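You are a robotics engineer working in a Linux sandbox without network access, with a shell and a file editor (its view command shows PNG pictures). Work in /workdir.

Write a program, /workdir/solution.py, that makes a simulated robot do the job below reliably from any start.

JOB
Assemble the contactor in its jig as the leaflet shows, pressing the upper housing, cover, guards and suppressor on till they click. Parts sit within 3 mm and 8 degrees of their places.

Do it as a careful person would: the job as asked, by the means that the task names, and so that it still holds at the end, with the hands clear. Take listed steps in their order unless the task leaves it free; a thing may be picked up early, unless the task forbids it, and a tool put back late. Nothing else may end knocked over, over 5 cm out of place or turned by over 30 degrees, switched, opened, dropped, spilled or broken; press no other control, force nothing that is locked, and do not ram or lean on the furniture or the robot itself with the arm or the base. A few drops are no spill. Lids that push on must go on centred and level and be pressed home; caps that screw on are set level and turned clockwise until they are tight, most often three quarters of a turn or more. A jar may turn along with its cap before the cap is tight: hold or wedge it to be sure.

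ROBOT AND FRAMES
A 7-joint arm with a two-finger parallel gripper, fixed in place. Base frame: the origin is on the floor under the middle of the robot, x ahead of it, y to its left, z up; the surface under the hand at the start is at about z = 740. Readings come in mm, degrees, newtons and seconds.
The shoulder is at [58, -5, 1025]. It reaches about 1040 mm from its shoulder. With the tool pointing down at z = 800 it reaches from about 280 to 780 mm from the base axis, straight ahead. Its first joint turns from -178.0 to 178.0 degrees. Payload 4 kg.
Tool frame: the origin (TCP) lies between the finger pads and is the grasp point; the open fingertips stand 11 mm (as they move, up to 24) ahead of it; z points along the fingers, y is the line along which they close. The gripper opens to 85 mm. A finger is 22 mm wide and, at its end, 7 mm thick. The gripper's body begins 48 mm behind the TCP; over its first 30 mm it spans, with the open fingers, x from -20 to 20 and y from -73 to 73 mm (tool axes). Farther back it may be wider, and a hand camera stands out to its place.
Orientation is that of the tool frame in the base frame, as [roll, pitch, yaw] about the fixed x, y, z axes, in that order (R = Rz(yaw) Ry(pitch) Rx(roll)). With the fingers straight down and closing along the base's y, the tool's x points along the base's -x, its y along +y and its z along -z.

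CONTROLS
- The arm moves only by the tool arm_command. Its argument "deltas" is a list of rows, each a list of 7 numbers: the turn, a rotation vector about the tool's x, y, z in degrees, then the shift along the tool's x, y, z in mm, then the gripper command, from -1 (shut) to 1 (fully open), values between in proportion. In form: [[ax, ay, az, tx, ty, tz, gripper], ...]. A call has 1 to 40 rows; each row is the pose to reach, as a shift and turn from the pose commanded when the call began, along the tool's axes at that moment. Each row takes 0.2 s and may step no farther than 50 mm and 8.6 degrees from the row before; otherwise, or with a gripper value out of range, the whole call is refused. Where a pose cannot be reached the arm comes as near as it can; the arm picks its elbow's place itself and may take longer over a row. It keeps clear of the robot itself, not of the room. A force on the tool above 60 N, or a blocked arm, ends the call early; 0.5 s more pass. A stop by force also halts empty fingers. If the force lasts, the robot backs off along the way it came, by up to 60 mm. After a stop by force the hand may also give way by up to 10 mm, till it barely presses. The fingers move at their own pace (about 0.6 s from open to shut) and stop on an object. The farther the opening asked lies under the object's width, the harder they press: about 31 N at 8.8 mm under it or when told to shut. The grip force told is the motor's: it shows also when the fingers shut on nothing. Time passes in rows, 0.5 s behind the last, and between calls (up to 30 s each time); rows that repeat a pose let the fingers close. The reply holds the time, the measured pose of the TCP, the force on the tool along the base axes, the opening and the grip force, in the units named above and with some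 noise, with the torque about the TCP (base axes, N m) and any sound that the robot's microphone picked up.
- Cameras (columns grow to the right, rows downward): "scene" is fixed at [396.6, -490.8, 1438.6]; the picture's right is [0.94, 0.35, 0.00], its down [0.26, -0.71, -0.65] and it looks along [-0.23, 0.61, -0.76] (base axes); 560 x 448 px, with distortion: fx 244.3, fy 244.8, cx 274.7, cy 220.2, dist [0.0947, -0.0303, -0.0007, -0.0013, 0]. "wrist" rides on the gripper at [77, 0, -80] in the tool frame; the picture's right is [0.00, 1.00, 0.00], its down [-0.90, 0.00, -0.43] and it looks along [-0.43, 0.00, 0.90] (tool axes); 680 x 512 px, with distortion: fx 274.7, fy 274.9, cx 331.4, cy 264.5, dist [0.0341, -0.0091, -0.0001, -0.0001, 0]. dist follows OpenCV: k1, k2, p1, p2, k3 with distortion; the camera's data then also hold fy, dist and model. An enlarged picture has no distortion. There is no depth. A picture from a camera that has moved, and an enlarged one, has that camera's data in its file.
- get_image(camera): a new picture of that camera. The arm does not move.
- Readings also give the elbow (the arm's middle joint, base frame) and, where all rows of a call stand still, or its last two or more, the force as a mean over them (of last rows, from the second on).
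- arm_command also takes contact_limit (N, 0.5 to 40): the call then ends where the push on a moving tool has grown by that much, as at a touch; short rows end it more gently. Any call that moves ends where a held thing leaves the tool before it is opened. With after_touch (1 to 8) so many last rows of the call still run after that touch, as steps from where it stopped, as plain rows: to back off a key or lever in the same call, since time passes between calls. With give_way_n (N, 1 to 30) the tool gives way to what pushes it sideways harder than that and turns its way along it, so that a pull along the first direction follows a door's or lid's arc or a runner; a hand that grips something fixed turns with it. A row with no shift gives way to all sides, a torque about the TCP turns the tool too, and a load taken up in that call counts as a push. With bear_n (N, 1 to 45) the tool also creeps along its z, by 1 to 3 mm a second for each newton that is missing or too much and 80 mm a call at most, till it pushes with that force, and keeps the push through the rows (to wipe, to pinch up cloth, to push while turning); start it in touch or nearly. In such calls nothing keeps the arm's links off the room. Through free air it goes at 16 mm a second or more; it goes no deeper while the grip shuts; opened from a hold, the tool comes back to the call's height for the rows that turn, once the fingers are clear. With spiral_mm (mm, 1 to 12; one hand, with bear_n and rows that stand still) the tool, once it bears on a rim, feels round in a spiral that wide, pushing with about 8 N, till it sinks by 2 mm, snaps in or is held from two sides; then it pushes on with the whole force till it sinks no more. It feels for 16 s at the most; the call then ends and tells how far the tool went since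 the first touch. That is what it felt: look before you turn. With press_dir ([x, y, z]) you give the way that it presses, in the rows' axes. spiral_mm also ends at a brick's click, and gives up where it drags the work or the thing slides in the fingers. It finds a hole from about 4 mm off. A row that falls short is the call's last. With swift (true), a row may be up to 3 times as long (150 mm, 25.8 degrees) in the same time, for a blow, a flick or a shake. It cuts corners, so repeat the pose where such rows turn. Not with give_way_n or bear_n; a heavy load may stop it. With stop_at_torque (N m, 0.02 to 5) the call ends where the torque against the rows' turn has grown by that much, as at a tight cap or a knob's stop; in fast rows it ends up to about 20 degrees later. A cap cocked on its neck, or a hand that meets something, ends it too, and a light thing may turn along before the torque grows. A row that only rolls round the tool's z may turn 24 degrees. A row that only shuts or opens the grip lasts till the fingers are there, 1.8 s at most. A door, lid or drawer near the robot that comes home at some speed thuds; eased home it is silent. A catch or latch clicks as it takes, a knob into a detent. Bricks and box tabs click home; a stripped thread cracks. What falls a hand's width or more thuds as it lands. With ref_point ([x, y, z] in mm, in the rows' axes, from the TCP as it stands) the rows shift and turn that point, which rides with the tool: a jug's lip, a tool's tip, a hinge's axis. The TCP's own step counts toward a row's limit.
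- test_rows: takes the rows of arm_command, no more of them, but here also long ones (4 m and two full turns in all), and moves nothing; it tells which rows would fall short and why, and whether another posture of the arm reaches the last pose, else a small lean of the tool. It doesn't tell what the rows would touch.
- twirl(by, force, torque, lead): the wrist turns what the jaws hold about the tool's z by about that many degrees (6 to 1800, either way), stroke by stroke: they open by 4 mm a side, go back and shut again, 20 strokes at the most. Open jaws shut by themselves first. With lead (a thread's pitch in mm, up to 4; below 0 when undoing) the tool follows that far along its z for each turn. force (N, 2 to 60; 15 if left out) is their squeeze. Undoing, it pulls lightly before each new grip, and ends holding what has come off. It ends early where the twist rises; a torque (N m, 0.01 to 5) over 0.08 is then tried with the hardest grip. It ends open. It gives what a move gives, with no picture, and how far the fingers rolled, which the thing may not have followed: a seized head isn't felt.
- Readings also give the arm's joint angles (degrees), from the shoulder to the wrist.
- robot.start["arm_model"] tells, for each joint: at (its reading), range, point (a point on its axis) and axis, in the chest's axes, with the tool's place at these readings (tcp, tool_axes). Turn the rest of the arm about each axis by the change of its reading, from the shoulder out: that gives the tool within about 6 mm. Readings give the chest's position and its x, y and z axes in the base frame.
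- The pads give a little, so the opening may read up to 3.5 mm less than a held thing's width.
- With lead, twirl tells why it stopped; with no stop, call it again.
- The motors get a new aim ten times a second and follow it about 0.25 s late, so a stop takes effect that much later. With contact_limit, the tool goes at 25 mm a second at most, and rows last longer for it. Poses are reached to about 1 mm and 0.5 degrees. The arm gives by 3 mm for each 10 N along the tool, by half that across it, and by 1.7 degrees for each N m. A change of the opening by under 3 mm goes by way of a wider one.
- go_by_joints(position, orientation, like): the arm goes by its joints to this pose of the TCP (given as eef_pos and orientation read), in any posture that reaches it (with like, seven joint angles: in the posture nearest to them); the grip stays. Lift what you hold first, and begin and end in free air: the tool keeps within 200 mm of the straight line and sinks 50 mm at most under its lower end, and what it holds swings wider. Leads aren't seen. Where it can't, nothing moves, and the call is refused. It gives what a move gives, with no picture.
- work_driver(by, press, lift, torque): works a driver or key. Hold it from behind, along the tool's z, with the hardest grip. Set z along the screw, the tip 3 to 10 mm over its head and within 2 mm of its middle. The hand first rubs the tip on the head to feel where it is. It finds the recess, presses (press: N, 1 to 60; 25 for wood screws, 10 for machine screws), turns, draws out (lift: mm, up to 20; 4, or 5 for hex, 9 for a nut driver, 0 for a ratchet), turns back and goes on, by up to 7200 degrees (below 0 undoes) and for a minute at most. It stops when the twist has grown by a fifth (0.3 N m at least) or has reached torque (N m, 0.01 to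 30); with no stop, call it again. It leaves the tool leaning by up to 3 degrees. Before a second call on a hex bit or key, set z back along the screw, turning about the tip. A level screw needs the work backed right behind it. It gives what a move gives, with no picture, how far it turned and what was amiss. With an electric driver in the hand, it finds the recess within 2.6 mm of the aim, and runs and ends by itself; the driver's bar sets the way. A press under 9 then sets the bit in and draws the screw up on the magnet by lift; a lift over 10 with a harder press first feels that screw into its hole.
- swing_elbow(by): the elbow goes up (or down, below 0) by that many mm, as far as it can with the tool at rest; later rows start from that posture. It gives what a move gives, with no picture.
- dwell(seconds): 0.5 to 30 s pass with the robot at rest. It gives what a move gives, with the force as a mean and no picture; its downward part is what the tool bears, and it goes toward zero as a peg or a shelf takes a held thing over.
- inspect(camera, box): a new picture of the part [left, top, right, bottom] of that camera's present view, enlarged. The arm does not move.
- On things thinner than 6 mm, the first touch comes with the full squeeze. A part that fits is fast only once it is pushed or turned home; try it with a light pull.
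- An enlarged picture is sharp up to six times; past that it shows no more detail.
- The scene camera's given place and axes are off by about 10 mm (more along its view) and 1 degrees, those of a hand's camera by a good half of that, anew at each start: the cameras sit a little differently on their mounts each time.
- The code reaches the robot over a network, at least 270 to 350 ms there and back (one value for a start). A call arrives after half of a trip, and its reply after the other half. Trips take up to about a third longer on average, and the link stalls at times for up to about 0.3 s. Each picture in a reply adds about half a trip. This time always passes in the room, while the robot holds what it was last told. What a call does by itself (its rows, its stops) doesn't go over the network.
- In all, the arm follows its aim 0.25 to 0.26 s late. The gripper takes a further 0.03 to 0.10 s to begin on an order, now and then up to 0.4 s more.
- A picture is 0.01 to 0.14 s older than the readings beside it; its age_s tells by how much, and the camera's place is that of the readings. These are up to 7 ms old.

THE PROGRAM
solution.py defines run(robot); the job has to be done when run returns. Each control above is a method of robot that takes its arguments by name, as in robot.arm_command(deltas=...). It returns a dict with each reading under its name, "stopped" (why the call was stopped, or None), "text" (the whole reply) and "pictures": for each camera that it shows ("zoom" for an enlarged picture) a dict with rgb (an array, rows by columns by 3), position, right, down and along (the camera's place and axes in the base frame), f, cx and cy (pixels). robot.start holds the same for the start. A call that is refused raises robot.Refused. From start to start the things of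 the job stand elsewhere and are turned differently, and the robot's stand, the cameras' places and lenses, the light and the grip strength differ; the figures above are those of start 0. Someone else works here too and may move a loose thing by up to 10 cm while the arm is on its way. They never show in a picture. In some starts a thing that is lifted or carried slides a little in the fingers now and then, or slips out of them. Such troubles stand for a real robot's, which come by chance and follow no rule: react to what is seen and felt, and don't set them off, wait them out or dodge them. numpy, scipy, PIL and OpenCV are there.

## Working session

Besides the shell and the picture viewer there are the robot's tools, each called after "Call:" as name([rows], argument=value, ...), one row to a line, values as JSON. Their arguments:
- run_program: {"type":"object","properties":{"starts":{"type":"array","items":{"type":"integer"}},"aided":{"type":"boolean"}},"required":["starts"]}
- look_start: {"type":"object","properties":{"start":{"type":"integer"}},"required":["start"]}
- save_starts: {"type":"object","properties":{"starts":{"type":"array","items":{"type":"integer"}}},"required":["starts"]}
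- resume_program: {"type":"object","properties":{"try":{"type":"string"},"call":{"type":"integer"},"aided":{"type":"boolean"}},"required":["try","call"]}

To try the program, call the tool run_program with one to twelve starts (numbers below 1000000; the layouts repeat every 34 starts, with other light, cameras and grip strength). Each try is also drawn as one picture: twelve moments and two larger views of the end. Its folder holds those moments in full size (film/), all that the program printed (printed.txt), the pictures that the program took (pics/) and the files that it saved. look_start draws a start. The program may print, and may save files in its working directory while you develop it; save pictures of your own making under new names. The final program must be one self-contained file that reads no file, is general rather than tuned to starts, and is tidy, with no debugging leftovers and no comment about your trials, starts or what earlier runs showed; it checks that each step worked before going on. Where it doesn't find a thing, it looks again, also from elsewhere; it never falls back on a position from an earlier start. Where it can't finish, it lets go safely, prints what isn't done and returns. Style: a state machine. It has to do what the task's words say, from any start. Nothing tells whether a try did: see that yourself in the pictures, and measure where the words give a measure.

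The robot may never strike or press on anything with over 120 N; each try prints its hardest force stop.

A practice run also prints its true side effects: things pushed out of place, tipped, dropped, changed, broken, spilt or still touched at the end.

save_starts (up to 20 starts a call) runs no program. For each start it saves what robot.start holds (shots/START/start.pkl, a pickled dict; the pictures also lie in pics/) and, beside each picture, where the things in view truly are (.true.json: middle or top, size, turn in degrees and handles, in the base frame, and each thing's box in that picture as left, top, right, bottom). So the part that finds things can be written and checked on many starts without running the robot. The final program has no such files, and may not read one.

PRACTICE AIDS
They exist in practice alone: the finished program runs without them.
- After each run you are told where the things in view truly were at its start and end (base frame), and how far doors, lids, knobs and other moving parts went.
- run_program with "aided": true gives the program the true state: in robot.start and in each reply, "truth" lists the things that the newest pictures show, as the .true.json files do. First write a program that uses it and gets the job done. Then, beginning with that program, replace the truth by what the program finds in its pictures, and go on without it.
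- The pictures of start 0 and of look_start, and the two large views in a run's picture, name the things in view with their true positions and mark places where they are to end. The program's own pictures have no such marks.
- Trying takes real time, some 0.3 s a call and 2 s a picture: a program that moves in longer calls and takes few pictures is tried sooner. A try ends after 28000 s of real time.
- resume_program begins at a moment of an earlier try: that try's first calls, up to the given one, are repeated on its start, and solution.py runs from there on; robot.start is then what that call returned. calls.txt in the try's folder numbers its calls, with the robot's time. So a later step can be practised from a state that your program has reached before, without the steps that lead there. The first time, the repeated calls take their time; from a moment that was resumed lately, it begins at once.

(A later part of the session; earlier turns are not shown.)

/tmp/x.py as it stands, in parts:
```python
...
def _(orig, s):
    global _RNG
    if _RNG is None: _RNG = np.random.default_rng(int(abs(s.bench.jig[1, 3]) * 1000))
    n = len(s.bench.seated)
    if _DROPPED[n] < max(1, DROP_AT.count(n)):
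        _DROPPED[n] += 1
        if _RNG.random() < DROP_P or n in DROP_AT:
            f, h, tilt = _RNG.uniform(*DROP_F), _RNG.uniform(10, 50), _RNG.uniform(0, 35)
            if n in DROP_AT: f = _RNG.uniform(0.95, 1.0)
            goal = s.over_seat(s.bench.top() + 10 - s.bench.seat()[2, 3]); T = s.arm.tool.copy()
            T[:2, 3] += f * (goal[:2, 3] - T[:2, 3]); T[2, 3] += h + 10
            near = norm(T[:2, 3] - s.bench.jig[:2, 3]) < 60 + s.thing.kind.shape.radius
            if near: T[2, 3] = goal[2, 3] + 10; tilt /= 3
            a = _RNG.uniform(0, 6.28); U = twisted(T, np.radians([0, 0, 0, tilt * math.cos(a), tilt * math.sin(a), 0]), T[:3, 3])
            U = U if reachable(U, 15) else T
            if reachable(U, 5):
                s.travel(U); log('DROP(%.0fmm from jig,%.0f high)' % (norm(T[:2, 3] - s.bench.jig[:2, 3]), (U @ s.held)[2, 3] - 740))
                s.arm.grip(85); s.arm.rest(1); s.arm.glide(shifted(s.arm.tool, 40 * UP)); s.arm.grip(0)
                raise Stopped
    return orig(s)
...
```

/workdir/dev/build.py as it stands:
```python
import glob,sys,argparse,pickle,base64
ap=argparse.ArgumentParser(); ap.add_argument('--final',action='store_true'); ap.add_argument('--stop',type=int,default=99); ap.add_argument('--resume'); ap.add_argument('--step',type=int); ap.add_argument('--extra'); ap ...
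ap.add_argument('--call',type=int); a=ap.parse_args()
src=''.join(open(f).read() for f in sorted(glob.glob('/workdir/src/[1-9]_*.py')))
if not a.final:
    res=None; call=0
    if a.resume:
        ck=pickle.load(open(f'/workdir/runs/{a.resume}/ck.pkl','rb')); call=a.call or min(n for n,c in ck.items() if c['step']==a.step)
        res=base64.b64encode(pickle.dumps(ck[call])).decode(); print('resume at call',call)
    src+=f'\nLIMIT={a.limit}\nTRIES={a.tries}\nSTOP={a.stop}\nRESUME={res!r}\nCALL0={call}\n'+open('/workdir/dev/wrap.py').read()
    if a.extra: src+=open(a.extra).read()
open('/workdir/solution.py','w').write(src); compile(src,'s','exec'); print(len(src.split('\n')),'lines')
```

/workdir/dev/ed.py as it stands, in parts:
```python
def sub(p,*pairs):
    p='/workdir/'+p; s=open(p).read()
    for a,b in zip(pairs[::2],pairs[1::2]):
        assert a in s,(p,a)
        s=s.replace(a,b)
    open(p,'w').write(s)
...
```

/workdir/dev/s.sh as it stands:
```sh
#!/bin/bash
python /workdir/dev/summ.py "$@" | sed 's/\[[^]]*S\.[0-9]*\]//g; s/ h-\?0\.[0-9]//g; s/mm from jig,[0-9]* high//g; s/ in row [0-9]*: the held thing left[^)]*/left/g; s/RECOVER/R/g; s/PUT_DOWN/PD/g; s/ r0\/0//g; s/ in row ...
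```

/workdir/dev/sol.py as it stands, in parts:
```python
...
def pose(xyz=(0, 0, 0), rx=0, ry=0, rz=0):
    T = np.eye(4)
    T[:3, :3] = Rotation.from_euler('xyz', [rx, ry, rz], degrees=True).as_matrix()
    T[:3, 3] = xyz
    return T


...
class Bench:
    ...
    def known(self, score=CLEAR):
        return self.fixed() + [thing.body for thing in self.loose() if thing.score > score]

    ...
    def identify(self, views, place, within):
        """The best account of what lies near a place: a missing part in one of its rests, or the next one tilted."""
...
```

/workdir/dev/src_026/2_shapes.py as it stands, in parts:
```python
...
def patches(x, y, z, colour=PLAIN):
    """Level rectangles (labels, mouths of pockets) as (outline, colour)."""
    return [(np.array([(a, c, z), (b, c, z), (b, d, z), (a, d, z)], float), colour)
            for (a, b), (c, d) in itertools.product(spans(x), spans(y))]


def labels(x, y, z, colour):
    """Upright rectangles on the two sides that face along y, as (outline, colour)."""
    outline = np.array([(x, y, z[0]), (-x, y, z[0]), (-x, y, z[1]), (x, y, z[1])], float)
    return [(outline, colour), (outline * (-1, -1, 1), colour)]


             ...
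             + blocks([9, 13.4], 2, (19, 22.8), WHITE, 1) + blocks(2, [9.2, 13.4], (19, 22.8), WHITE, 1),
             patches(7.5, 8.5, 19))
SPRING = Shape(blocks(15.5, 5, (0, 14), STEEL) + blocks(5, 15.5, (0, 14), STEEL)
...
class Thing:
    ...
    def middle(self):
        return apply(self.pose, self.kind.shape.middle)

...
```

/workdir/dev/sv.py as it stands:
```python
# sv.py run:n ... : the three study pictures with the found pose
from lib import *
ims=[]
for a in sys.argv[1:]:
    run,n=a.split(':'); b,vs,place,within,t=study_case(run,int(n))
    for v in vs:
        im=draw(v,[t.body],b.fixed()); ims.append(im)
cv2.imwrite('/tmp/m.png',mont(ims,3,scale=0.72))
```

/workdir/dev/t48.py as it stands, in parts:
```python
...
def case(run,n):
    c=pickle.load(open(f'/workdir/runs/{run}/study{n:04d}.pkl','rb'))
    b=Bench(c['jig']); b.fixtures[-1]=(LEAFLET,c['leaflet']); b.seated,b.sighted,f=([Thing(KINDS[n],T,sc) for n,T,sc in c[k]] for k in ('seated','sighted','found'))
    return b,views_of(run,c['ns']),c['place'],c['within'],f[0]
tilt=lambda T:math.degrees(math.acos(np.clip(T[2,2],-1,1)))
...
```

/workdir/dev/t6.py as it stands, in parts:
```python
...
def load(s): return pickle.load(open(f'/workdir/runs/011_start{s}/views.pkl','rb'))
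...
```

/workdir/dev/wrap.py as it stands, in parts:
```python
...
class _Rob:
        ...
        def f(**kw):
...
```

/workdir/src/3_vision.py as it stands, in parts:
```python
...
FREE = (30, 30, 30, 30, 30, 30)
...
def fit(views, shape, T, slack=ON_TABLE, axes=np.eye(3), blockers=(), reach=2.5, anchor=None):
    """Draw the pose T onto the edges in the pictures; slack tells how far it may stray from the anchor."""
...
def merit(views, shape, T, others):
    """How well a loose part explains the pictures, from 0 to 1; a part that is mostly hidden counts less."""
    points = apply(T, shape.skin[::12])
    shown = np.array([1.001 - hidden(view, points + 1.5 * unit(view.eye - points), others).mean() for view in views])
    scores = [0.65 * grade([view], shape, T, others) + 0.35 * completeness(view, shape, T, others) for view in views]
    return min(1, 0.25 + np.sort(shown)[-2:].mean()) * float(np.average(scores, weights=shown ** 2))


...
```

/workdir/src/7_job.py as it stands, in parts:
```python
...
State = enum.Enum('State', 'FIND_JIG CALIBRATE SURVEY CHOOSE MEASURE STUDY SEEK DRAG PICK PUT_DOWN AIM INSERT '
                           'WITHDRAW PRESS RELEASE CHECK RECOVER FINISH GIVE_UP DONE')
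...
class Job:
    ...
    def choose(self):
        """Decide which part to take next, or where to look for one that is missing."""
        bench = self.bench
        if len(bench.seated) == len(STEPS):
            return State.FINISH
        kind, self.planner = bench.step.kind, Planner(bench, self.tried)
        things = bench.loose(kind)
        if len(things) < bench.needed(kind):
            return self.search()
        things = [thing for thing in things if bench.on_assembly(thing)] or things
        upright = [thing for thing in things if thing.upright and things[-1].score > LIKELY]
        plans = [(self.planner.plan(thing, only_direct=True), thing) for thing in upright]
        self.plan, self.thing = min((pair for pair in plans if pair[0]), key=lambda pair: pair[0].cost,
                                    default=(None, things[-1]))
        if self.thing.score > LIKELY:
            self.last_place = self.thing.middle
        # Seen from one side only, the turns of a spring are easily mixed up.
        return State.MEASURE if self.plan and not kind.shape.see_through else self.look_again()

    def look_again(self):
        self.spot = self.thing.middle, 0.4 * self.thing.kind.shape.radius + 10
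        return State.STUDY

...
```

Call:
run_program(starts=[34,36,37,39,41,42], aided=true)

```text
start 34: the program ran to its end; ended at 2576 s after 984 calls; force stops 0; side effects: none; picture: runs/028_start34/film.png
truly, at the start (base frame, mm): lower housing middle [681.0, 383.0, 763.0], turned -169.0 degrees; magnet core middle [575.0, 401.0, 755.0], turned 48.0 degrees; copper coil middle [459.0, 169.0, 751.0], turned 175.0 degrees; return spring middle [442.0, 103.0, 747.0], turned 30.0 degrees; contact carrier middle [534.0, 324.0, 757.0], turned -13.0 degrees; brass terminal middle [349.0, 69.0, 748.0], turned 99.0 degrees; brass terminal middle [429.0, -124.0, 748.0], turned 33.0 degrees; brass terminal middle [599.0, -40.0, 748.0], turned 5.0 degrees; brass terminal middle [644.0, -18.0, 748.0], turned 52.0 degrees; brass terminal middle [697.0, 110.0, 748.0], turned 106.0 degrees; brass terminal middle [553.0, -175.0, 748.0], turned 49.0 degrees; contact bridge middle [502.0, 195.0, 751.0], turned 82.0 degrees; contact bridge middle [352.0, 160.0, 751.0], turned 45.0 degrees; contact bridge middle [666.0, 134.0, 744.0], turned 102.0 degrees; upper housing middle [447.0, 288.0, 758.0], turned 86.0 degrees; arc cover middle [659.0, 279.0, 755.0], turned -132.0 degrees
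truly, at the end (base frame, mm): lower housing middle [595.0, 173.0, 773.0], turned 90.0 degrees; brass terminal middle [595.0, 201.0, 819.0], turned 90.0 degrees; brass terminal middle [580.0, 201.0, 819.0], turned 90.0 degrees; brass terminal middle [596.0, 146.0, 819.0], turned -91.0 degrees; brass terminal middle [610.0, 146.0, 819.0], turned -91.0 degrees; brass terminal middle [580.0, 146.0, 819.0], turned -90.0 degrees; brass terminal middle [610.0, 200.0, 819.0], turned 90.0 degrees; upper housing middle [595.0, 173.0, 804.0], turned 90.0 degrees; arc cover middle [595.0, 173.0, 831.0], turned -90.0 degrees; finger guard middle [595.0, 138.0, 826.0], turned 90.0 degrees; finger guard middle [595.0, 209.0, 826.0], turned 90.0 degrees; surge suppressor middle [595.0, 173.0, 851.0], turned -90.0 degrees; leaflet middle [875.0, 194.0, 873.0], turned -90.0 degrees
The contactor is assembled.
dev: 19 seated, 984 calls, 3128s

start 36: the program ran to its end; ended at 2606 s after 977 calls; force stops 0; side effects: none; picture: runs/028_start36/film.png
truly, at the start (base frame, mm): lower housing middle [509.0, 276.0, 763.0], turned -58.0 degrees; magnet core middle [605.0, 500.0, 755.0], turned -10.0 degrees; copper coil middle [663.0, 234.0, 751.0], turned 80.0 degrees; return spring middle [582.0, 394.0, 747.0], turned -119.0 degrees; contact carrier middle [690.0, 309.0, 757.0], turned 42.0 degrees; brass terminal middle [511.0, -218.0, 748.0], turned 28.0 degrees; brass terminal middle [514.0, 9.0, 748.0], turned 11.0 degrees; brass terminal middle [779.0, -122.0, 748.0], turned 118.0 degrees; brass terminal middle [705.0, -86.0, 748.0], turned 70.0 degrees; brass terminal middle [701.0, 20.0, 748.0], turned 106.0 degrees; brass terminal middle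 [601.0, -201.0, 748.0], turned -140.0 degrees; contact bridge middle [432.0, 49.0, 751.0], turned 6.0 degrees; contact bridge middle [632.0, -36.0, 751.0], turned -137.0 degrees; contact bridge middle [663.0, 65.0, 751.0], turned 33.0 degrees; upper housing middle [478.0, 142.0, 758.0], turned -121.0 degrees; arc cover middle [291.0, -102.0, 755.0], turned -176.0 degrees
truly, at the end (base frame, mm): lower housing middle [595.0, 124.0, 773.0], turned -90.0 degrees; brass terminal middle [595.0, 96.0, 819.0], turned -89.0 degrees; brass terminal middle [611.0, 150.0, 819.0], turned 90.0 degrees; brass terminal middle [611.0, 97.0, 819.0], turned -90.0 degrees; brass terminal middle [596.0, 151.0, 819.0], turned 90.0 degrees; brass terminal middle [581.0, 151.0, 819.0], turned 90.0 degrees; brass terminal middle [580.0, 97.0, 819.0], turned -90.0 degrees; upper housing middle [595.0, 124.0, 804.0], turned -90.0 degrees; arc cover middle [595.0, 124.0, 831.0], turned -90.0 degrees; finger guard middle [595.0, 89.0, 826.0], turned 91.0 degrees; finger guard middle [596.0, 159.0, 826.0], turned -90.0 degrees; surge suppressor middle [595.0, 124.0, 851.0], turned -91.0 degrees; leaflet middle [882.0, 123.0, 873.0], turned -90.0 degrees
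The contactor is assembled.
dev: 19 seated, 977 calls, 3053s

start 37: the program ran to its end; ended at 1190 s after 410 calls; force stops 0; side effects: none; picture: runs/028_start37/film.png
truly, at the start (base frame, mm): lower housing middle [442.0, 57.0, 763.0], turned 58.0 degrees; magnet core middle [663.0, 411.0, 755.0], turned -16.0 degrees; copper coil middle [394.0, 417.0, 751.0], turned -39.0 degrees; return spring middle [433.0, 299.0, 747.0], turned 113.0 degrees; contact carrier middle [539.0, 297.0, 757.0], turned -93.0 degrees; brass terminal middle [382.0, -18.0, 748.0], turned 151.0 degrees; brass terminal middle [742.0, -139.0, 748.0], turned 27.0 degrees; brass terminal middle [474.0, 220.0, 748.0], turned -23.0 degrees; brass terminal middle [817.0, -185.0, 748.0], turned 56.0 degrees; brass terminal middle [533.0, 14.0, 748.0], turned -36.0 degrees; brass terminal middle [687.0, 181.0, 748.0], turned 37.0 degrees; contact bridge middle [717.0, 58.0, 751.0], turned -16.0 degrees; contact bridge middle [478.0, 180.0, 751.0], turned 4.0 degrees; contact bridge middle [486.0, -195.0, 751.0], turned -45.0 degrees; upper housing middle [661.0, 277.0, 758.0], turned -110.0 degrees; arc cover middle [698.0, -29.0, 755.0], turned 102.0 degrees
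truly, at the end (base frame, mm): lower housing middle [595.0, 123.0, 773.0], turned 90.0 degrees; magnet core middle [595.0, 123.0, 769.0], turned 90.0 degrees; copper coil middle [375.0, 203.0, 752.0], turned 30.0 degrees; return spring middle [433.0, 299.0, 747.0], turned 113.0 degrees; contact carrier middle [539.0, 297.0, 757.0], turned -93.0 degrees; brass terminal middle [382.0, -18.0, 748.0], turned 151.0 degrees; brass terminal middle [742.0, -139.0, 748.0], turned 27.0 degrees; brass terminal middle [474.0, 220.0, 748.0], turned -23.0 degrees; brass terminal middle [817.0, -185.0, 748.0], turned 56.0 degrees; brass terminal middle [533.0, 14.0, 748.0], turned -36.0 degrees; brass terminal middle [687.0, 181.0, 748.0], turned 37.0 degrees; contact bridge middle [717.0, 58.0, 751.0], turned -16.0 degrees; contact bridge middle [478.0, 180.0, 751.0], turned 4.0 degrees; contact bridge middle [486.0, -195.0, 751.0], turned -45.0 degrees; upper housing middle [661.0, 277.0, 758.0], turned -110.0 degrees; arc cover middle [698.0, -29.0, 755.0], turned 102.0 degrees
Stopped: no success after 8 tries (insertion). Not put in: 1 x coil, 1 x spring, 1 x carrier, 1 x upper housing, 6 x terminal, 3 x bridge, 1 x cover, 2 x guard, 1 x suppressor
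dev: 2 seated, 410 calls, 1671s

start 39: the program ran to its end; ended at 1205 s after 418 calls; force stops 0; side effects: none; picture: runs/028_start39/film.png
truly, at the start (base frame, mm): lower housing middle [652.0, 234.0, 763.0], turned -54.0 degrees; magnet core middle [476.0, 279.0, 755.0], turned 107.0 degrees; copper coil middle [316.0, 69.0, 751.0], turned 123.0 degrees; return spring middle [490.0, -79.0, 747.0], turned 116.0 degrees; contact carrier middle [522.0, 117.0, 757.0], turned -54.0 degrees; brass terminal middle [597.0, 86.0, 748.0], turned 13.0 degrees; brass terminal middle [356.0, -178.0, 748.0], turned -13.0 degrees; brass terminal middle [742.0, -340.0, 748.0], turned 34.0 degrees; brass terminal middle [669.0, -327.0, 748.0], turned 86.0 degrees; brass terminal middle [612.0, -217.0, 748.0], turned 4.0 degrees; brass terminal middle [729.0, -215.0, 748.0], turned 178.0 degrees; contact bridge middle [496.0, 28.0, 751.0], turned -77.0 degrees; contact bridge middle [657.0, -147.0, 751.0], turned -41.0 degrees; contact bridge middle [698.0, -269.0, 751.0], turned -152.0 degrees; upper housing middle [676.0, 90.0, 758.0], turned 116.0 degrees; arc cover middle [539.0, -169.0, 755.0], turned 74.0 degrees
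truly, at the end (base frame, mm): lower housing middle [595.0, -27.0, 773.0], turned -90.0 degrees; magnet core middle [594.0, -27.0, 769.0], turned 90.0 degrees; copper coil middle [455.0, 233.0, 752.0], turned 30.0 degrees; return spring middle [490.0, -79.0, 747.0], turned 116.0 degrees; contact carrier middle [522.0, 117.0, 757.0], turned -54.0 degrees; brass terminal middle [597.0, 86.0, 748.0], turned 13.0 degrees; brass terminal middle [356.0, -178.0, 748.0], turned -13.0 degrees; brass terminal middle [742.0, -340.0, 748.0], turned 34.0 degrees; brass terminal middle [669.0, -327.0, 748.0], turned 86.0 degrees; brass terminal middle [612.0, -217.0, 748.0], turned 4.0 degrees; brass terminal middle [729.0, -215.0, 748.0], turned 178.0 degrees; contact bridge middle [463.0, 43.0, 744.0], turned -31.0 degrees; contact bridge middle [657.0, -147.0, 751.0], turned -41.0 degrees; contact bridge middle [698.0, -269.0, 751.0], turned -152.0 degrees; upper housing middle [676.0, 90.0, 758.0], turned 116.0 degrees; arc cover middle [539.0, -169.0, 755.0], turned 74.0 degrees
Stopped: no success after 8 tries (insertion). Not put in: 1 x coil, 1 x spring, 1 x carrier, 1 x upper housing, 6 x terminal, 3 x bridge, 1 x cover, 2 x guard, 1 x suppressor
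dev: 2 seated, 418 calls, 1539s

start 41: the program ran to its end; ended at 2501 s after 987 calls; force stops 0; side effects: none; picture: runs/028_start41/film.png
truly, at the start (base frame, mm): lower housing middle [533.0, 372.0, 763.0], turned 89.0 degrees; magnet core middle [494.0, 261.0, 755.0], turned 31.0 degrees; copper coil middle [487.0, 172.0, 751.0], turned 135.0 degrees; return spring middle [725.0, 318.0, 747.0], turned -155.0 degrees; contact carrier middle [642.0, 299.0, 757.0], turned -121.0 degrees; brass terminal middle [365.0, 13.0, 748.0], turned -159.0 degrees; brass terminal middle [474.0, -131.0, 748.0], turned -8.0 degrees; brass terminal middle [489.0, -253.0, 748.0], turned -102.0 degrees; brass terminal middle [660.0, -215.0, 748.0], turned -1.0 degrees; brass terminal middle [788.0, -214.0, 748.0], turned 163.0 degrees; brass terminal middle [644.0, 218.0, 748.0], turned -31.0 degrees; contact bridge middle [530.0, 4.0, 744.0], turned -34.0 degrees; contact bridge middle [647.0, -136.0, 751.0], turned -111.0 degrees; contact bridge middle [689.0, -90.0, 751.0], turned 20.0 degrees; upper housing middle [436.0, 67.0, 758.0], turned -96.0 degrees; arc cover middle [716.0, 192.0, 755.0], turned -86.0 degrees
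truly, at the end (base frame, mm): lower housing middle [595.0, 73.0, 773.0], turned 90.0 degrees; brass terminal middle [581.0, 100.0, 819.0], turned 90.0 degrees; brass terminal middle [596.0, 100.0, 819.0], turned 90.0 degrees; brass terminal middle [596.0, 46.0, 819.0], turned -90.0 degrees; brass terminal middle [611.0, 100.0, 819.0], turned 90.0 degrees; brass terminal middle [610.0, 46.0, 819.0], turned -90.0 degrees; brass terminal middle [580.0, 46.0, 819.0], turned -91.0 degrees; upper housing middle [595.0, 73.0, 804.0], turned 90.0 degrees; arc cover middle [595.0, 73.0, 831.0], turned -90.0 degrees; finger guard middle [595.0, 108.0, 826.0], turned -90.0 degrees; finger guard middle [595.0, 38.0, 826.0], turned -90.0 degrees; surge suppressor middle [595.0, 73.0, 851.0], turned 91.0 degrees; leaflet middle [882.0, 73.0, 873.0], turned -90.0 degrees
The contactor is assembled.
dev: 19 seated, 987 calls, 2968s

start 42: the program ran to its end; ended at 2729 s after 997 calls; force stops 0; side effects: none; picture: runs/028_start42/film.png
truly, at the start (base frame, mm): lower housing middle [484.0, -16.0, 763.0], turned 101.0 degrees; magnet core middle [588.0, 364.0, 755.0], turned 1.0 degrees; copper coil middle [488.0, 272.0, 751.0], turned -115.0 degrees; return spring middle [492.0, 74.0, 747.0], turned -118.0 degrees; contact carrier middle [674.0, 279.0, 757.0], turned -177.0 degrees; brass terminal middle [456.0, 126.0, 748.0], turned 160.0 degrees; brass terminal middle [582.0, -267.0, 748.0], turned 79.0 degrees; brass terminal middle [470.0, -99.0, 748.0], turned -116.0 degrees; brass terminal middle [557.0, 215.0, 748.0], turned -16.0 degrees; brass terminal middle [579.0, -45.0, 748.0], turned 134.0 degrees; brass terminal middle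 [641.0, 153.0, 748.0], turned -142.0 degrees; contact bridge middle [587.0, -111.0, 751.0], turned 78.0 degrees; contact bridge middle [741.0, -54.0, 751.0], turned 142.0 degrees; contact bridge middle [715.0, 20.0, 751.0], turned 90.0 degrees; upper housing middle [726.0, 148.0, 758.0], turned 119.0 degrees; arc cover middle [384.0, 135.0, 755.0], turned -13.0 degrees
truly, at the end (base frame, mm): lower housing middle [595.0, 73.0, 773.0], turned 90.0 degrees; brass terminal middle [581.0, 46.0, 819.0], turned -90.0 degrees; brass terminal middle [611.0, 100.0, 819.0], turned 91.0 degrees; brass terminal middle [595.0, 46.0, 819.0], turned -90.0 degrees; brass terminal middle [610.0, 46.0, 819.0], turned -90.0 degrees; brass terminal middle [596.0, 101.0, 819.0], turned 90.0 degrees; brass terminal middle [581.0, 100.0, 819.0], turned 91.0 degrees; upper housing middle [595.0, 73.0, 804.0], turned 90.0 degrees; arc cover middle [595.0, 73.0, 831.0], turned -90.0 degrees; finger guard middle [595.0, 109.0, 826.0], turned -90.0 degrees; finger guard middle [596.0, 38.0, 826.0], turned -90.0 degrees; surge suppressor middle [595.0, 73.0, 851.0], turned 90.0 degrees; leaflet middle [882.0, 73.0, 873.0], turned -90.0 degrees
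The contactor is assembled.
dev: 19 seated, 997 calls, 3030s
```

```bash
cd /workdir; export OMP_NUM_THREADS=1 OPENBLAS_NUM_THREADS=1; dev/s.sh 028 | cut -c1-1000; for r in 37 39; do grep -n "== INSERT step 2" -B3 -A9 runs/028_start$r/log.txt | grep -v inspect | sed "s/  */ /g" | cut -c1-200 | head -14; done
```

```text
## 028_start34 lowe SURVEY low.68 DROP(13) R SEEK low.61 r0/10 h1.5; core DROP(3) R SEEK cor.71 r0/13 PD cor.60 h1.2; coil DROP(4) R SEEK coi.72 r0/23 PD STOP(left) R SEEK coi.63 r1/0 PD coi.70; spri spr.75; carr DROP(2) R SEEK car.73; uppe DROP(9) R SEEK upp.00 upp.73 r0/19 SLID[1.0, -0.1, 7.3]/-0 b10 snap; term SLID[0.6, 0.0, 1.1]/2 b10; term; term STOP(left) R SEEK h2.8; term b10 spiral h1.3; term; term ter.67 r1/0 PD ter.69 h2.6; brid h-1.4; brid DROP(3) R SEEK bri.00 bri.75 r1/29 DROP(11) R SEEK bri.00 bri.78 r2/0 PD bri.67 r2/0 PD bri.72; brid bri.69 r2/0 PD bri.71 r2/0 PD bri.74 DROP(21) R SEEK bri.69 r2/0 PD bri.69 r2/0 PD R; cove DROP(4) R SEEK cov.77 r0/3 snap; guar snap; guar SLID[-1.2, -0.1, -0.0]/-1 snap; supp snap || left:  FINISH
## 028_start36 lowe SURVEY DROP(5) R SEEK low.60; core cor.63 DROP(16) R SEEK cor.66 r0/14 PD cor.60; coil DROP(2) R SEEK coi.71 r0/29 h1.5; spri spr.77; carr DROP(7) R SEEK car.67 r0/1; uppe DROP(3) R SEEK upp.00 upp.66 r0/6 b10 snap; term; term; term h3.0; term; term; term h3.0; brid; brid DROP(7) R SEEK bri.00 bri.71 r2/2 PD bri.71 DROP(5) R SEEK bri.00 bri.73 r2/10 PD bri.67 r2/0 PD R; brid DROP(21) R SEEK bri.00 bri.00 SURVEY bri.66 r2/0 DRAG b4 bri.24 r2/0 bri.00 SEEK bri.68 r2/0 PD bri.67 r2/0 PD bri.72; cove DROP(4) R SEEK cov.64 r3/0 PD cov.64 r1/0 PD cov.73 snap; guar b10 snap; guar snap; supp snap || left:  FINISH
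## 028_start37 lowe SURVEY low.63 STOP(left) R SEEK low.61 r1/0 PD low.63; core DROP(10) R SEEK cor.65 r0/14 PD cor.63 || left: .68 .62 DROP(16) R SEEK SLID[1.7, 0.0, -3.7]/-0 b10 spiral WITHDRAW b10 spiral WITHDRAW PD coi.69 r0/3 b10 spiral WITHDRAW b10 spiral WITHDRAW PD coi.70 r0/3 SLID[-0.1, 0.1, 0.0]/-3 b10 spiral WITHDRAW b10 spiral WITHDRAW PD coi.67 r0/1 b10 spiral WITHDRAW b10 spiral WITHDRAW PD coi.70 r0/3 SLID[-0.4, 0.1, 0.0]/-3 GIVE_UP
## 028_start39 lowe SURVEY DROP(9) R SEEK low.61 r0/1; core DROP(4) R SEEK cor.65 r2/0 PD R SLID[-1.2, 0.0, 1.3]/-0 || left: .69 DROP(11) R SEEK coi.66 r0/20 SLID[-0.0, 0.1, 1.8]/-0 b10 spiral WITHDRAW b10 spiral WITHDRAW PD coi.69 r0/1 b10 spiral WITHDRAW b10 spiral WITHDRAW PD coi.67 r0/1 b10 spiral WITHDRAW SLID[-0.3, 0.0, 2.8]/-0 b10 spiral WITHDRAW PD coi.69 r0/1 b10 spiral WITHDRAW b10 spiral WITHDRAW PD coi.69 r0/2 GIVE_UP
## 028_start41 lowe SURVEY low.62 DROP(2) R SEEK low.64 r0/11 h1.0; core DROP(8) R SEEK cor.68 r0/12 PD cor.65 SLID[-0.7, -0.2, 2.0]/-0; coil DROP(5) R SEEK coi.75 PD coi.70; spri spr.76; carr DROP(7) R SEEK car.72; uppe DROP(2) R SEEK upp.67 r2/0 PD R upp.73 r1/0 b10 snap; term; term; term h2.7; term; term; term ter.69 PD ter.70 h3.5; brid; brid DROP(4) R SEEK bri.00 bri.76 r2/9 PD bri.70 r2/0 PD bri.69 DROP(4) R SEEK bri.00 bri.73 r2/9 PD bri.69 r2/0 PD bri.74; brid bri.70 r2/0 PD bri.71 DROP(21) R SEEK bri.74 r3/0 PD bri.75 r3/0 PD R bri.73 r1/0; cove DROP(1) R SEEK cov.76 snap; guar b10 snap; guar snap; supp snap || left:  FINISH
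## 028_start42 lowe SURVEY low.60 DROP(5) R SEEK low.60 r0/25 h1.0; core DROP(8) R SEEK cor.67 r2/0 PD cor.63 STOP(left) R SEEK cor.63; coil DROP(2) R SEEK coi.72 r0/18 b10 h1.1; spri spr.73 h1.1; carr DROP(3) R SEEK car.71; uppe DROP(4) R SEEK upp.62 r2/16 PD upp.68 r1/0 b10 snap; term b10; term; term h2.9; term; term; term ter.68 PD ter.68 h3.1; brid; brid DROP(5) R SEEK bri.00 bri.73 r2/9 PD bri.71 r2/0 PD bri.75 DROP(5) R SEEK bri.00 bri.74 r1/3 PD bri.74; brid bri.70 r2/0 PD STOP(left) R SEEK bri.68 r2/0 PD bri.69 r2/0 PD bri.70 DROP(14) thud R SEEK bri.65 r2/0 PD bri.73 STOP(left) R SEEK h1.4; cove DROP(4) R SEEK cov.00 cov.76 r0/9 snap h1.1; guar snap; guar snap; supp snap || left:  FINISH
292-held (True, True) slid [ 1.67 0.02 -3.67] [-0.12 -0.14 0.12] grade 0.65 (was 0.48) truth-est [-0.6 -0. -3.8] yaw 0.1 tilt 179
293-host moved [-0.24 0.05 0.01] r[-0. -0. -0.] seat [ 0.63 0.28 23.12] r[ -0.1 -0. 179.8]
294:== INSERT step 2 coil (915s)
295- 226 t604 arm20 part [ 0.88 -1.08 46.11] r[ -0.2 0.1 -143.9] F [-0.5, 0.2, -0.7] w 37.9 g27 
296- 227 t606 arm7 part [-0.79 -0.58 46.01] r[ 0.1 0.1 180. ] F [0.02, 0.0, -0.6] w 37.9 g26 
297- 228 t608 arm3 part [-0.79 -0.58 46.01] r[ 0.1 0.1 -179.9] F [0.12, -0.18, -0.58] w 37.9 g26 
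298- 229 t609 arm3 part [-0.29 -0.08 46.91] r[ 0.1 0.1 -179.9] F [0.16, 0.08, -0.74] w 37.9 g26 
299- 230 t613 arm15 {'contact_limit': 4} part [ 0.16 -0.1 22.12] r[ -0.2 -0.2 -179.9] F [-0.07, 0.18, -0.39] w 37.9 g26 
300- 231 t616 arm14 {'contact_limit': 5} part [0.44 0.34 4.52] r[ -0.2 -0.2 -179.9] F [-0.5, -0.4, 1.0] w 37.9 g26 stopped in row 12: the force on the tool changed by as much as was asked; the command
301- 232 t619 arm8 {'bear_n': 10} part [ 0.54 -0.91 4.32] r[ -0.1 -0.2 180. ] F [-2.47, -0.5, 8.21] w 37.9 g26 
302- 233 t636 arm2 {'bear_n': 8, 'spiral_mm': 2.5} part [1.9 0.21 4.13] r[ -0.1 -0.5 179.5] F [-0.71, -1.06, 7.52] w 37.9 g26 the tool went since the first touch: [-0.9, 1.6, -0.1]
303-== WITHDRAW step 2 coil (973s)
--
309-held (True, False) slid [ 0.02 0.1 -0. ] [-0.05 -0.23 -0.06] grade 0.63 (was 0.63) truth-est [-0.1 0.4 -3.5] yaw -0.0 tilt 180
291-held (True, True) slid [-0.01 0.05 1.79] [ 0.03 -0.36 -0.07] grade 0.62 (was 0.42) truth-est [ 0.1 0.3 -3.7] yaw -0.1 tilt 180
292-host moved [0.29 0.43 0.01] r[-0. 0. -0.] seat [ 0.18 -0.14 23.12] r[ -0.1 0.3 179.5]
293:== INSERT step 2 coil (799s)
294- 231 t605 arm3 part [-0.04 0.23 41.86] r[-0.1 -0.3 0. ] F [0.15, -0.04, -0.64] w 38.0 g26 
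295- 232 t608 arm12 {'contact_limit': 4} part [-0.48 -0.25 22.06] r[ 0.2 0.1 -0.4] F [-0.35, 0.09, -0.62] w 38.0 g26 
296- 233 t610 arm3 part [-0.48 -0.36 21.96] r[0.2 0.1 0.1] F [0.22, 0.02, -0.79] w 38.0 g26 
297- 234 t611 arm3 part [ 0.44 0.04 21.56] r[-0.3 -0.1 0.1] F [0.07, 0.08, -0.89] w 38.0 g26 
298- 235 t612 arm3 part [-0.68 -0.16 22.36] r[0.2 0.1 0.1] F [0.16, 0.03, -0.35] w 38.0 g26 
299- 236 t614 arm3 part [ 0.52 0.06 22.46] r[ 0.2 0.1 -0.4] F [0.22, 0.3, -0.64] w 38.0 g26 
300- 237 t615 arm3 part [ 0.24 -0.16 21.96] r[-0.3 -0.1 0.1] F [0.04, -0.15, -0.66] w 38.0 g26 
301- 238 t619 arm14 {'contact_limit': 5} part [ 0.33 -0.28 5.06] r[-0.2 -0.1 0. ] F [0.5, 0.0, 0.5] w 38.0 g26 stopped in row 12: the force on the tool changed by as much as was asked; the commanded p
302- 239 t621 arm8 {'bear_n': 10} part [ 0.34 -1.24 4.66] r[-0.3 -0.1 0.1] F [-2.31, 0.08, 8.3] w 38.0 g26 
--
310-held (True, False) slid [-0.03 -0.03 0. ] [ 0.06 -0.06 -0.03] grade 0.62 (was 0.62) truth-est [ 0.4 0.1 -3.9] yaw -0.4 tilt 180
```

```bash
cd /workdir/dev; export OMP_NUM_THREADS=1 OPENBLAS_NUM_THREADS=1; grep -n "studied coil" ../runs/028_start3[79]/log.txt | cut -c1-170; ls ../runs/028_start3[79]/study*.pkl | tr '\n' ' '; python sv.py 028_start37:$(ls ../runs/028_start37/study*.pkl | tail -2 | head -1 | grep -o '[0-9]*\.pkl' | cut -c1-4) 028_start41:$(grep -B3 "studied coil" ../runs/028_start41/log.txt | grep inspect | tail -1 | awk '{print $1-7}') 2>&1 | tail -1
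```

```text
../runs/028_start37/log.txt:336:studied coil 0.69 rest 0 tilt 3 [375.64 202.91 755.23] at [375.38 202.76 754.93] 21 truth-est [-0.6  0.1 -3.2] yaw 0.1 tilt 180 19s
../runs/028_start37/log.txt:392:studied coil 0.70 rest 0 tilt 3 [374.65 202.49 755.15] at [374.93 202.61 755.19] 21 truth-est [-0.7 -0.5 -3.1] yaw 0.1 tilt 180 27s
../runs/028_start37/log.txt:442:studied coil 0.67 rest 0 tilt 1 [375.32 202.61 755.49] at [375.62 202.41 755.04] 21 truth-est [-0.3  0.4 -3.5] yaw 0.3 tilt 180 21s
../runs/028_start37/log.txt:500:studied coil 0.70 rest 0 tilt 3 [375.04 202.94 755.35] at [375.43 203.04 755.77] 21 truth-est [-0.   0.1 -3.3] yaw -0.1 tilt 180 23s
../runs/028_start39/log.txt:279:studied coil 0.66 rest 0 tilt 20 [476.8   26.05 758.63] at [474.89  24.77 751.43] 21 truth-est [ 0.2  1.  -3.6] yaw 0.7 tilt 160 35s
../runs/028_start39/log.txt:336:studied coil 0.69 rest 0 tilt 1 [455.18 233.28 755.25] at [455.3  233.15 755.62] 21  24s
../runs/028_start39/log.txt:390:studied coil 0.67 rest 0 tilt 1 [455.61 233.49 755.61] at [455.24 233.04 754.16] 21  17s
../runs/028_start39/log.txt:442:studied coil 0.69 rest 0 tilt 1 [455.46 233.12 755.21] at [455.37 232.91 755.29] 21 truth-est [-0.5 -0.1 -3.2] yaw 0.2 tilt 180 17s
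../runs/028_start39/log.txt:499:studied coil 0.69 rest 0 tilt 2 [454.87 233.79 755.09] at [454.99 233.48 759.  ] 21  22s
../runs/028_start37/study0062.pkl ../runs/028_start37/study0082.pkl ../runs/028_start37/study0103.pkl ../runs/028_start37/study0150.pkl ../runs/028_start37/study0171.pkl ../runs/028_start37/study0255.pkl ../runs/028_start37/study0301.pkl ../runs/028_start37/study0341.pkl ../runs/028_start37/study0389.pkl ../runs/028_start39/study0101.pkl ../runs/028_start39/study0146.pkl ../runs/028_start39/study0214.pkl ../runs/028_start39/study0261.pkl ../runs/028_start39/study0305.pkl ../runs/028_start39/study0347.pkl ../runs/028_start39/study0394.pkl 
```

View /tmp/m.png

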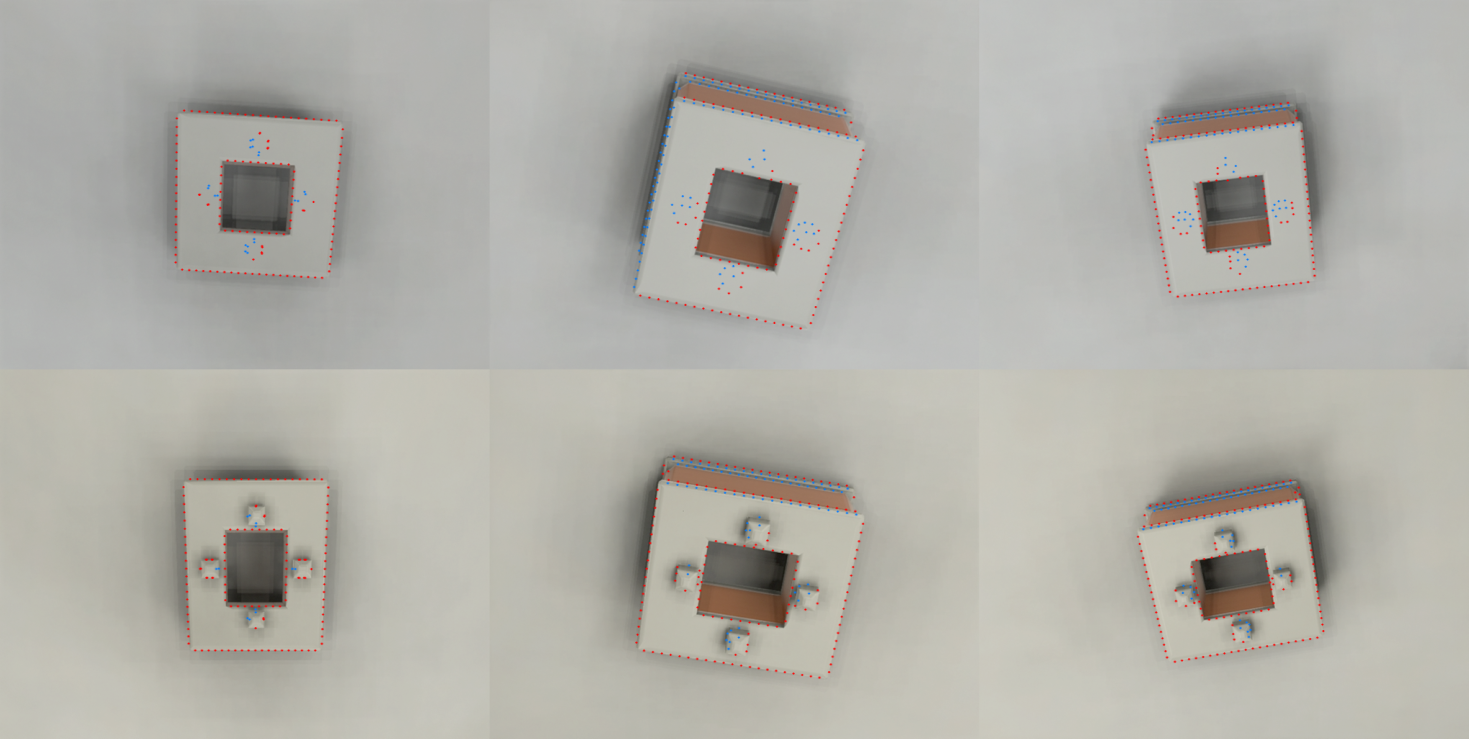

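```bash
cd /workdir/dev; export OMP_NUM_THREADS=1 OPENBLAS_NUM_THREADS=1; python - <<'EOF'
from ed import *
sub('src/2_shapes.py',
'''def labels(x, y, z, colour):''','''def underneath(marks):
    return [(outline[::-1], colour) for outline, colour in marks]


def labels(x, y, z, colour):''',
"             patches(7.5, 8.5, 19))","             patches(7.5, 8.5, 19) + underneath(patches(7.5, 8.5, 0)))")
sub('src/7_job.py',
'''        # Seen from one side only, the turns of a spring are easily mixed up.
        return State.MEASURE if self.plan and not kind.shape.see_through else self.look_again()
''','''        # One picture can mislead about the turns of a spring, and about a part that has fallen.
        return State.MEASURE if self.plan and not (kind.shape.see_through or self.tries['pick']) else self.look_again()
''')
EOF
cat > t51.py <<'EOF'
from t48 import *
for run,n in (('028_start37',255),('028_start37',341),('028_start39',214),('028_start39',261),('028_start39',394),('024_start6',138))+tuple((os.path.basename(os.path.dirname(f)),int(f[-8:-4])) for f in sorted(glob.glob('/workdir/runs/028_start[34][1246]/study*.pkl')) if pickle.load(open(f,'rb'))['found'][0][0]=='coil'):
    b,vs,place,within,t=case(run,n); f=b.identify(vs,place,within); k=t.kind; known=b.known()
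    tr=pickle.load(open(f'/workdir/runs/{run}/views.pkl','rb'))[n]['truth']; tr=tr['things'] if isinstance(tr,dict) else tr
    q=[q['tilt'] for q in tr if 'coil' in q['name']]
    F=f.pose@pose((0,0,19),rx=180); F=fit(vs,k.shape,F,FREE,blockers=known)
    print(run,n,q,'old %.2f new %.2f tilt %.0f z %.1f; flipped %.2f'%(t.score,f.score,tilt(f.pose),f.middle[2],merit(vs,k.shape,F,known)),flush=True)
EOF
python t51.py
```

```text
028_start37 255 [180] old 0.69 new 0.73 tilt 180 z 751.4; flipped 0.69
028_start37 341 [180] old 0.67 new 0.71 tilt 180 z 751.7; flipped 0.67
028_start39 214 [160] old 0.66 new 0.69 tilt 160 z 755.1; flipped 0.66
028_start39 261 [] old 0.69 new 0.73 tilt 180 z 751.5; flipped 0.69
028_start39 394 [] old 0.69 new 0.72 tilt 180 z 751.3; flipped 0.69
024_start6 138 [24] old 0.75 new 0.75 tilt 23 z 799.2; flipped 0.75
028_start34 196 [24] old 0.72 new 0.72 tilt 23 z 798.8; flipped 0.71
028_start34 217 [90] old 0.63 new 0.64 tilt 90 z 757.0; flipped 0.61
028_start34 238 [0] old 0.70 new 0.70 tilt 0 z 751.1; flipped 0.68
028_start36 195 [29] old 0.71 new 0.71 tilt 29 z 792.2; flipped 0.70
028_start41 200 [0] old 0.75 new 0.75 tilt 0 z 795.7; flipped 0.74
028_start41 220 [0] old 0.70 new 0.70 tilt 0 z 751.8; flipped 0.67
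028_start42 220 [17] old 0.72 new 0.72 tilt 18 z 790.4; flipped 0.71
```

```bash
cd /workdir; export OMP_NUM_THREADS=1 OPENBLAS_NUM_THREADS=1; sed -i 's/if n in DROP_AT: f = /if n in DROP_AT and _DROPPED[n] == 1: f = /' dev/drop.py; (cat dev/drop.py; echo "DROP_P, DROP_F, DROP_AT = 0.0, (0.3, 0.95), (0, 0, 1, 1, 2, 2, 2, 3, 4, 4, 5, 5)") > /tmp/x.py; python dev/build.py --tries 13 --limit 9000 --stop 6 --extra /tmp/x.py
```

```text
2110 lines
```

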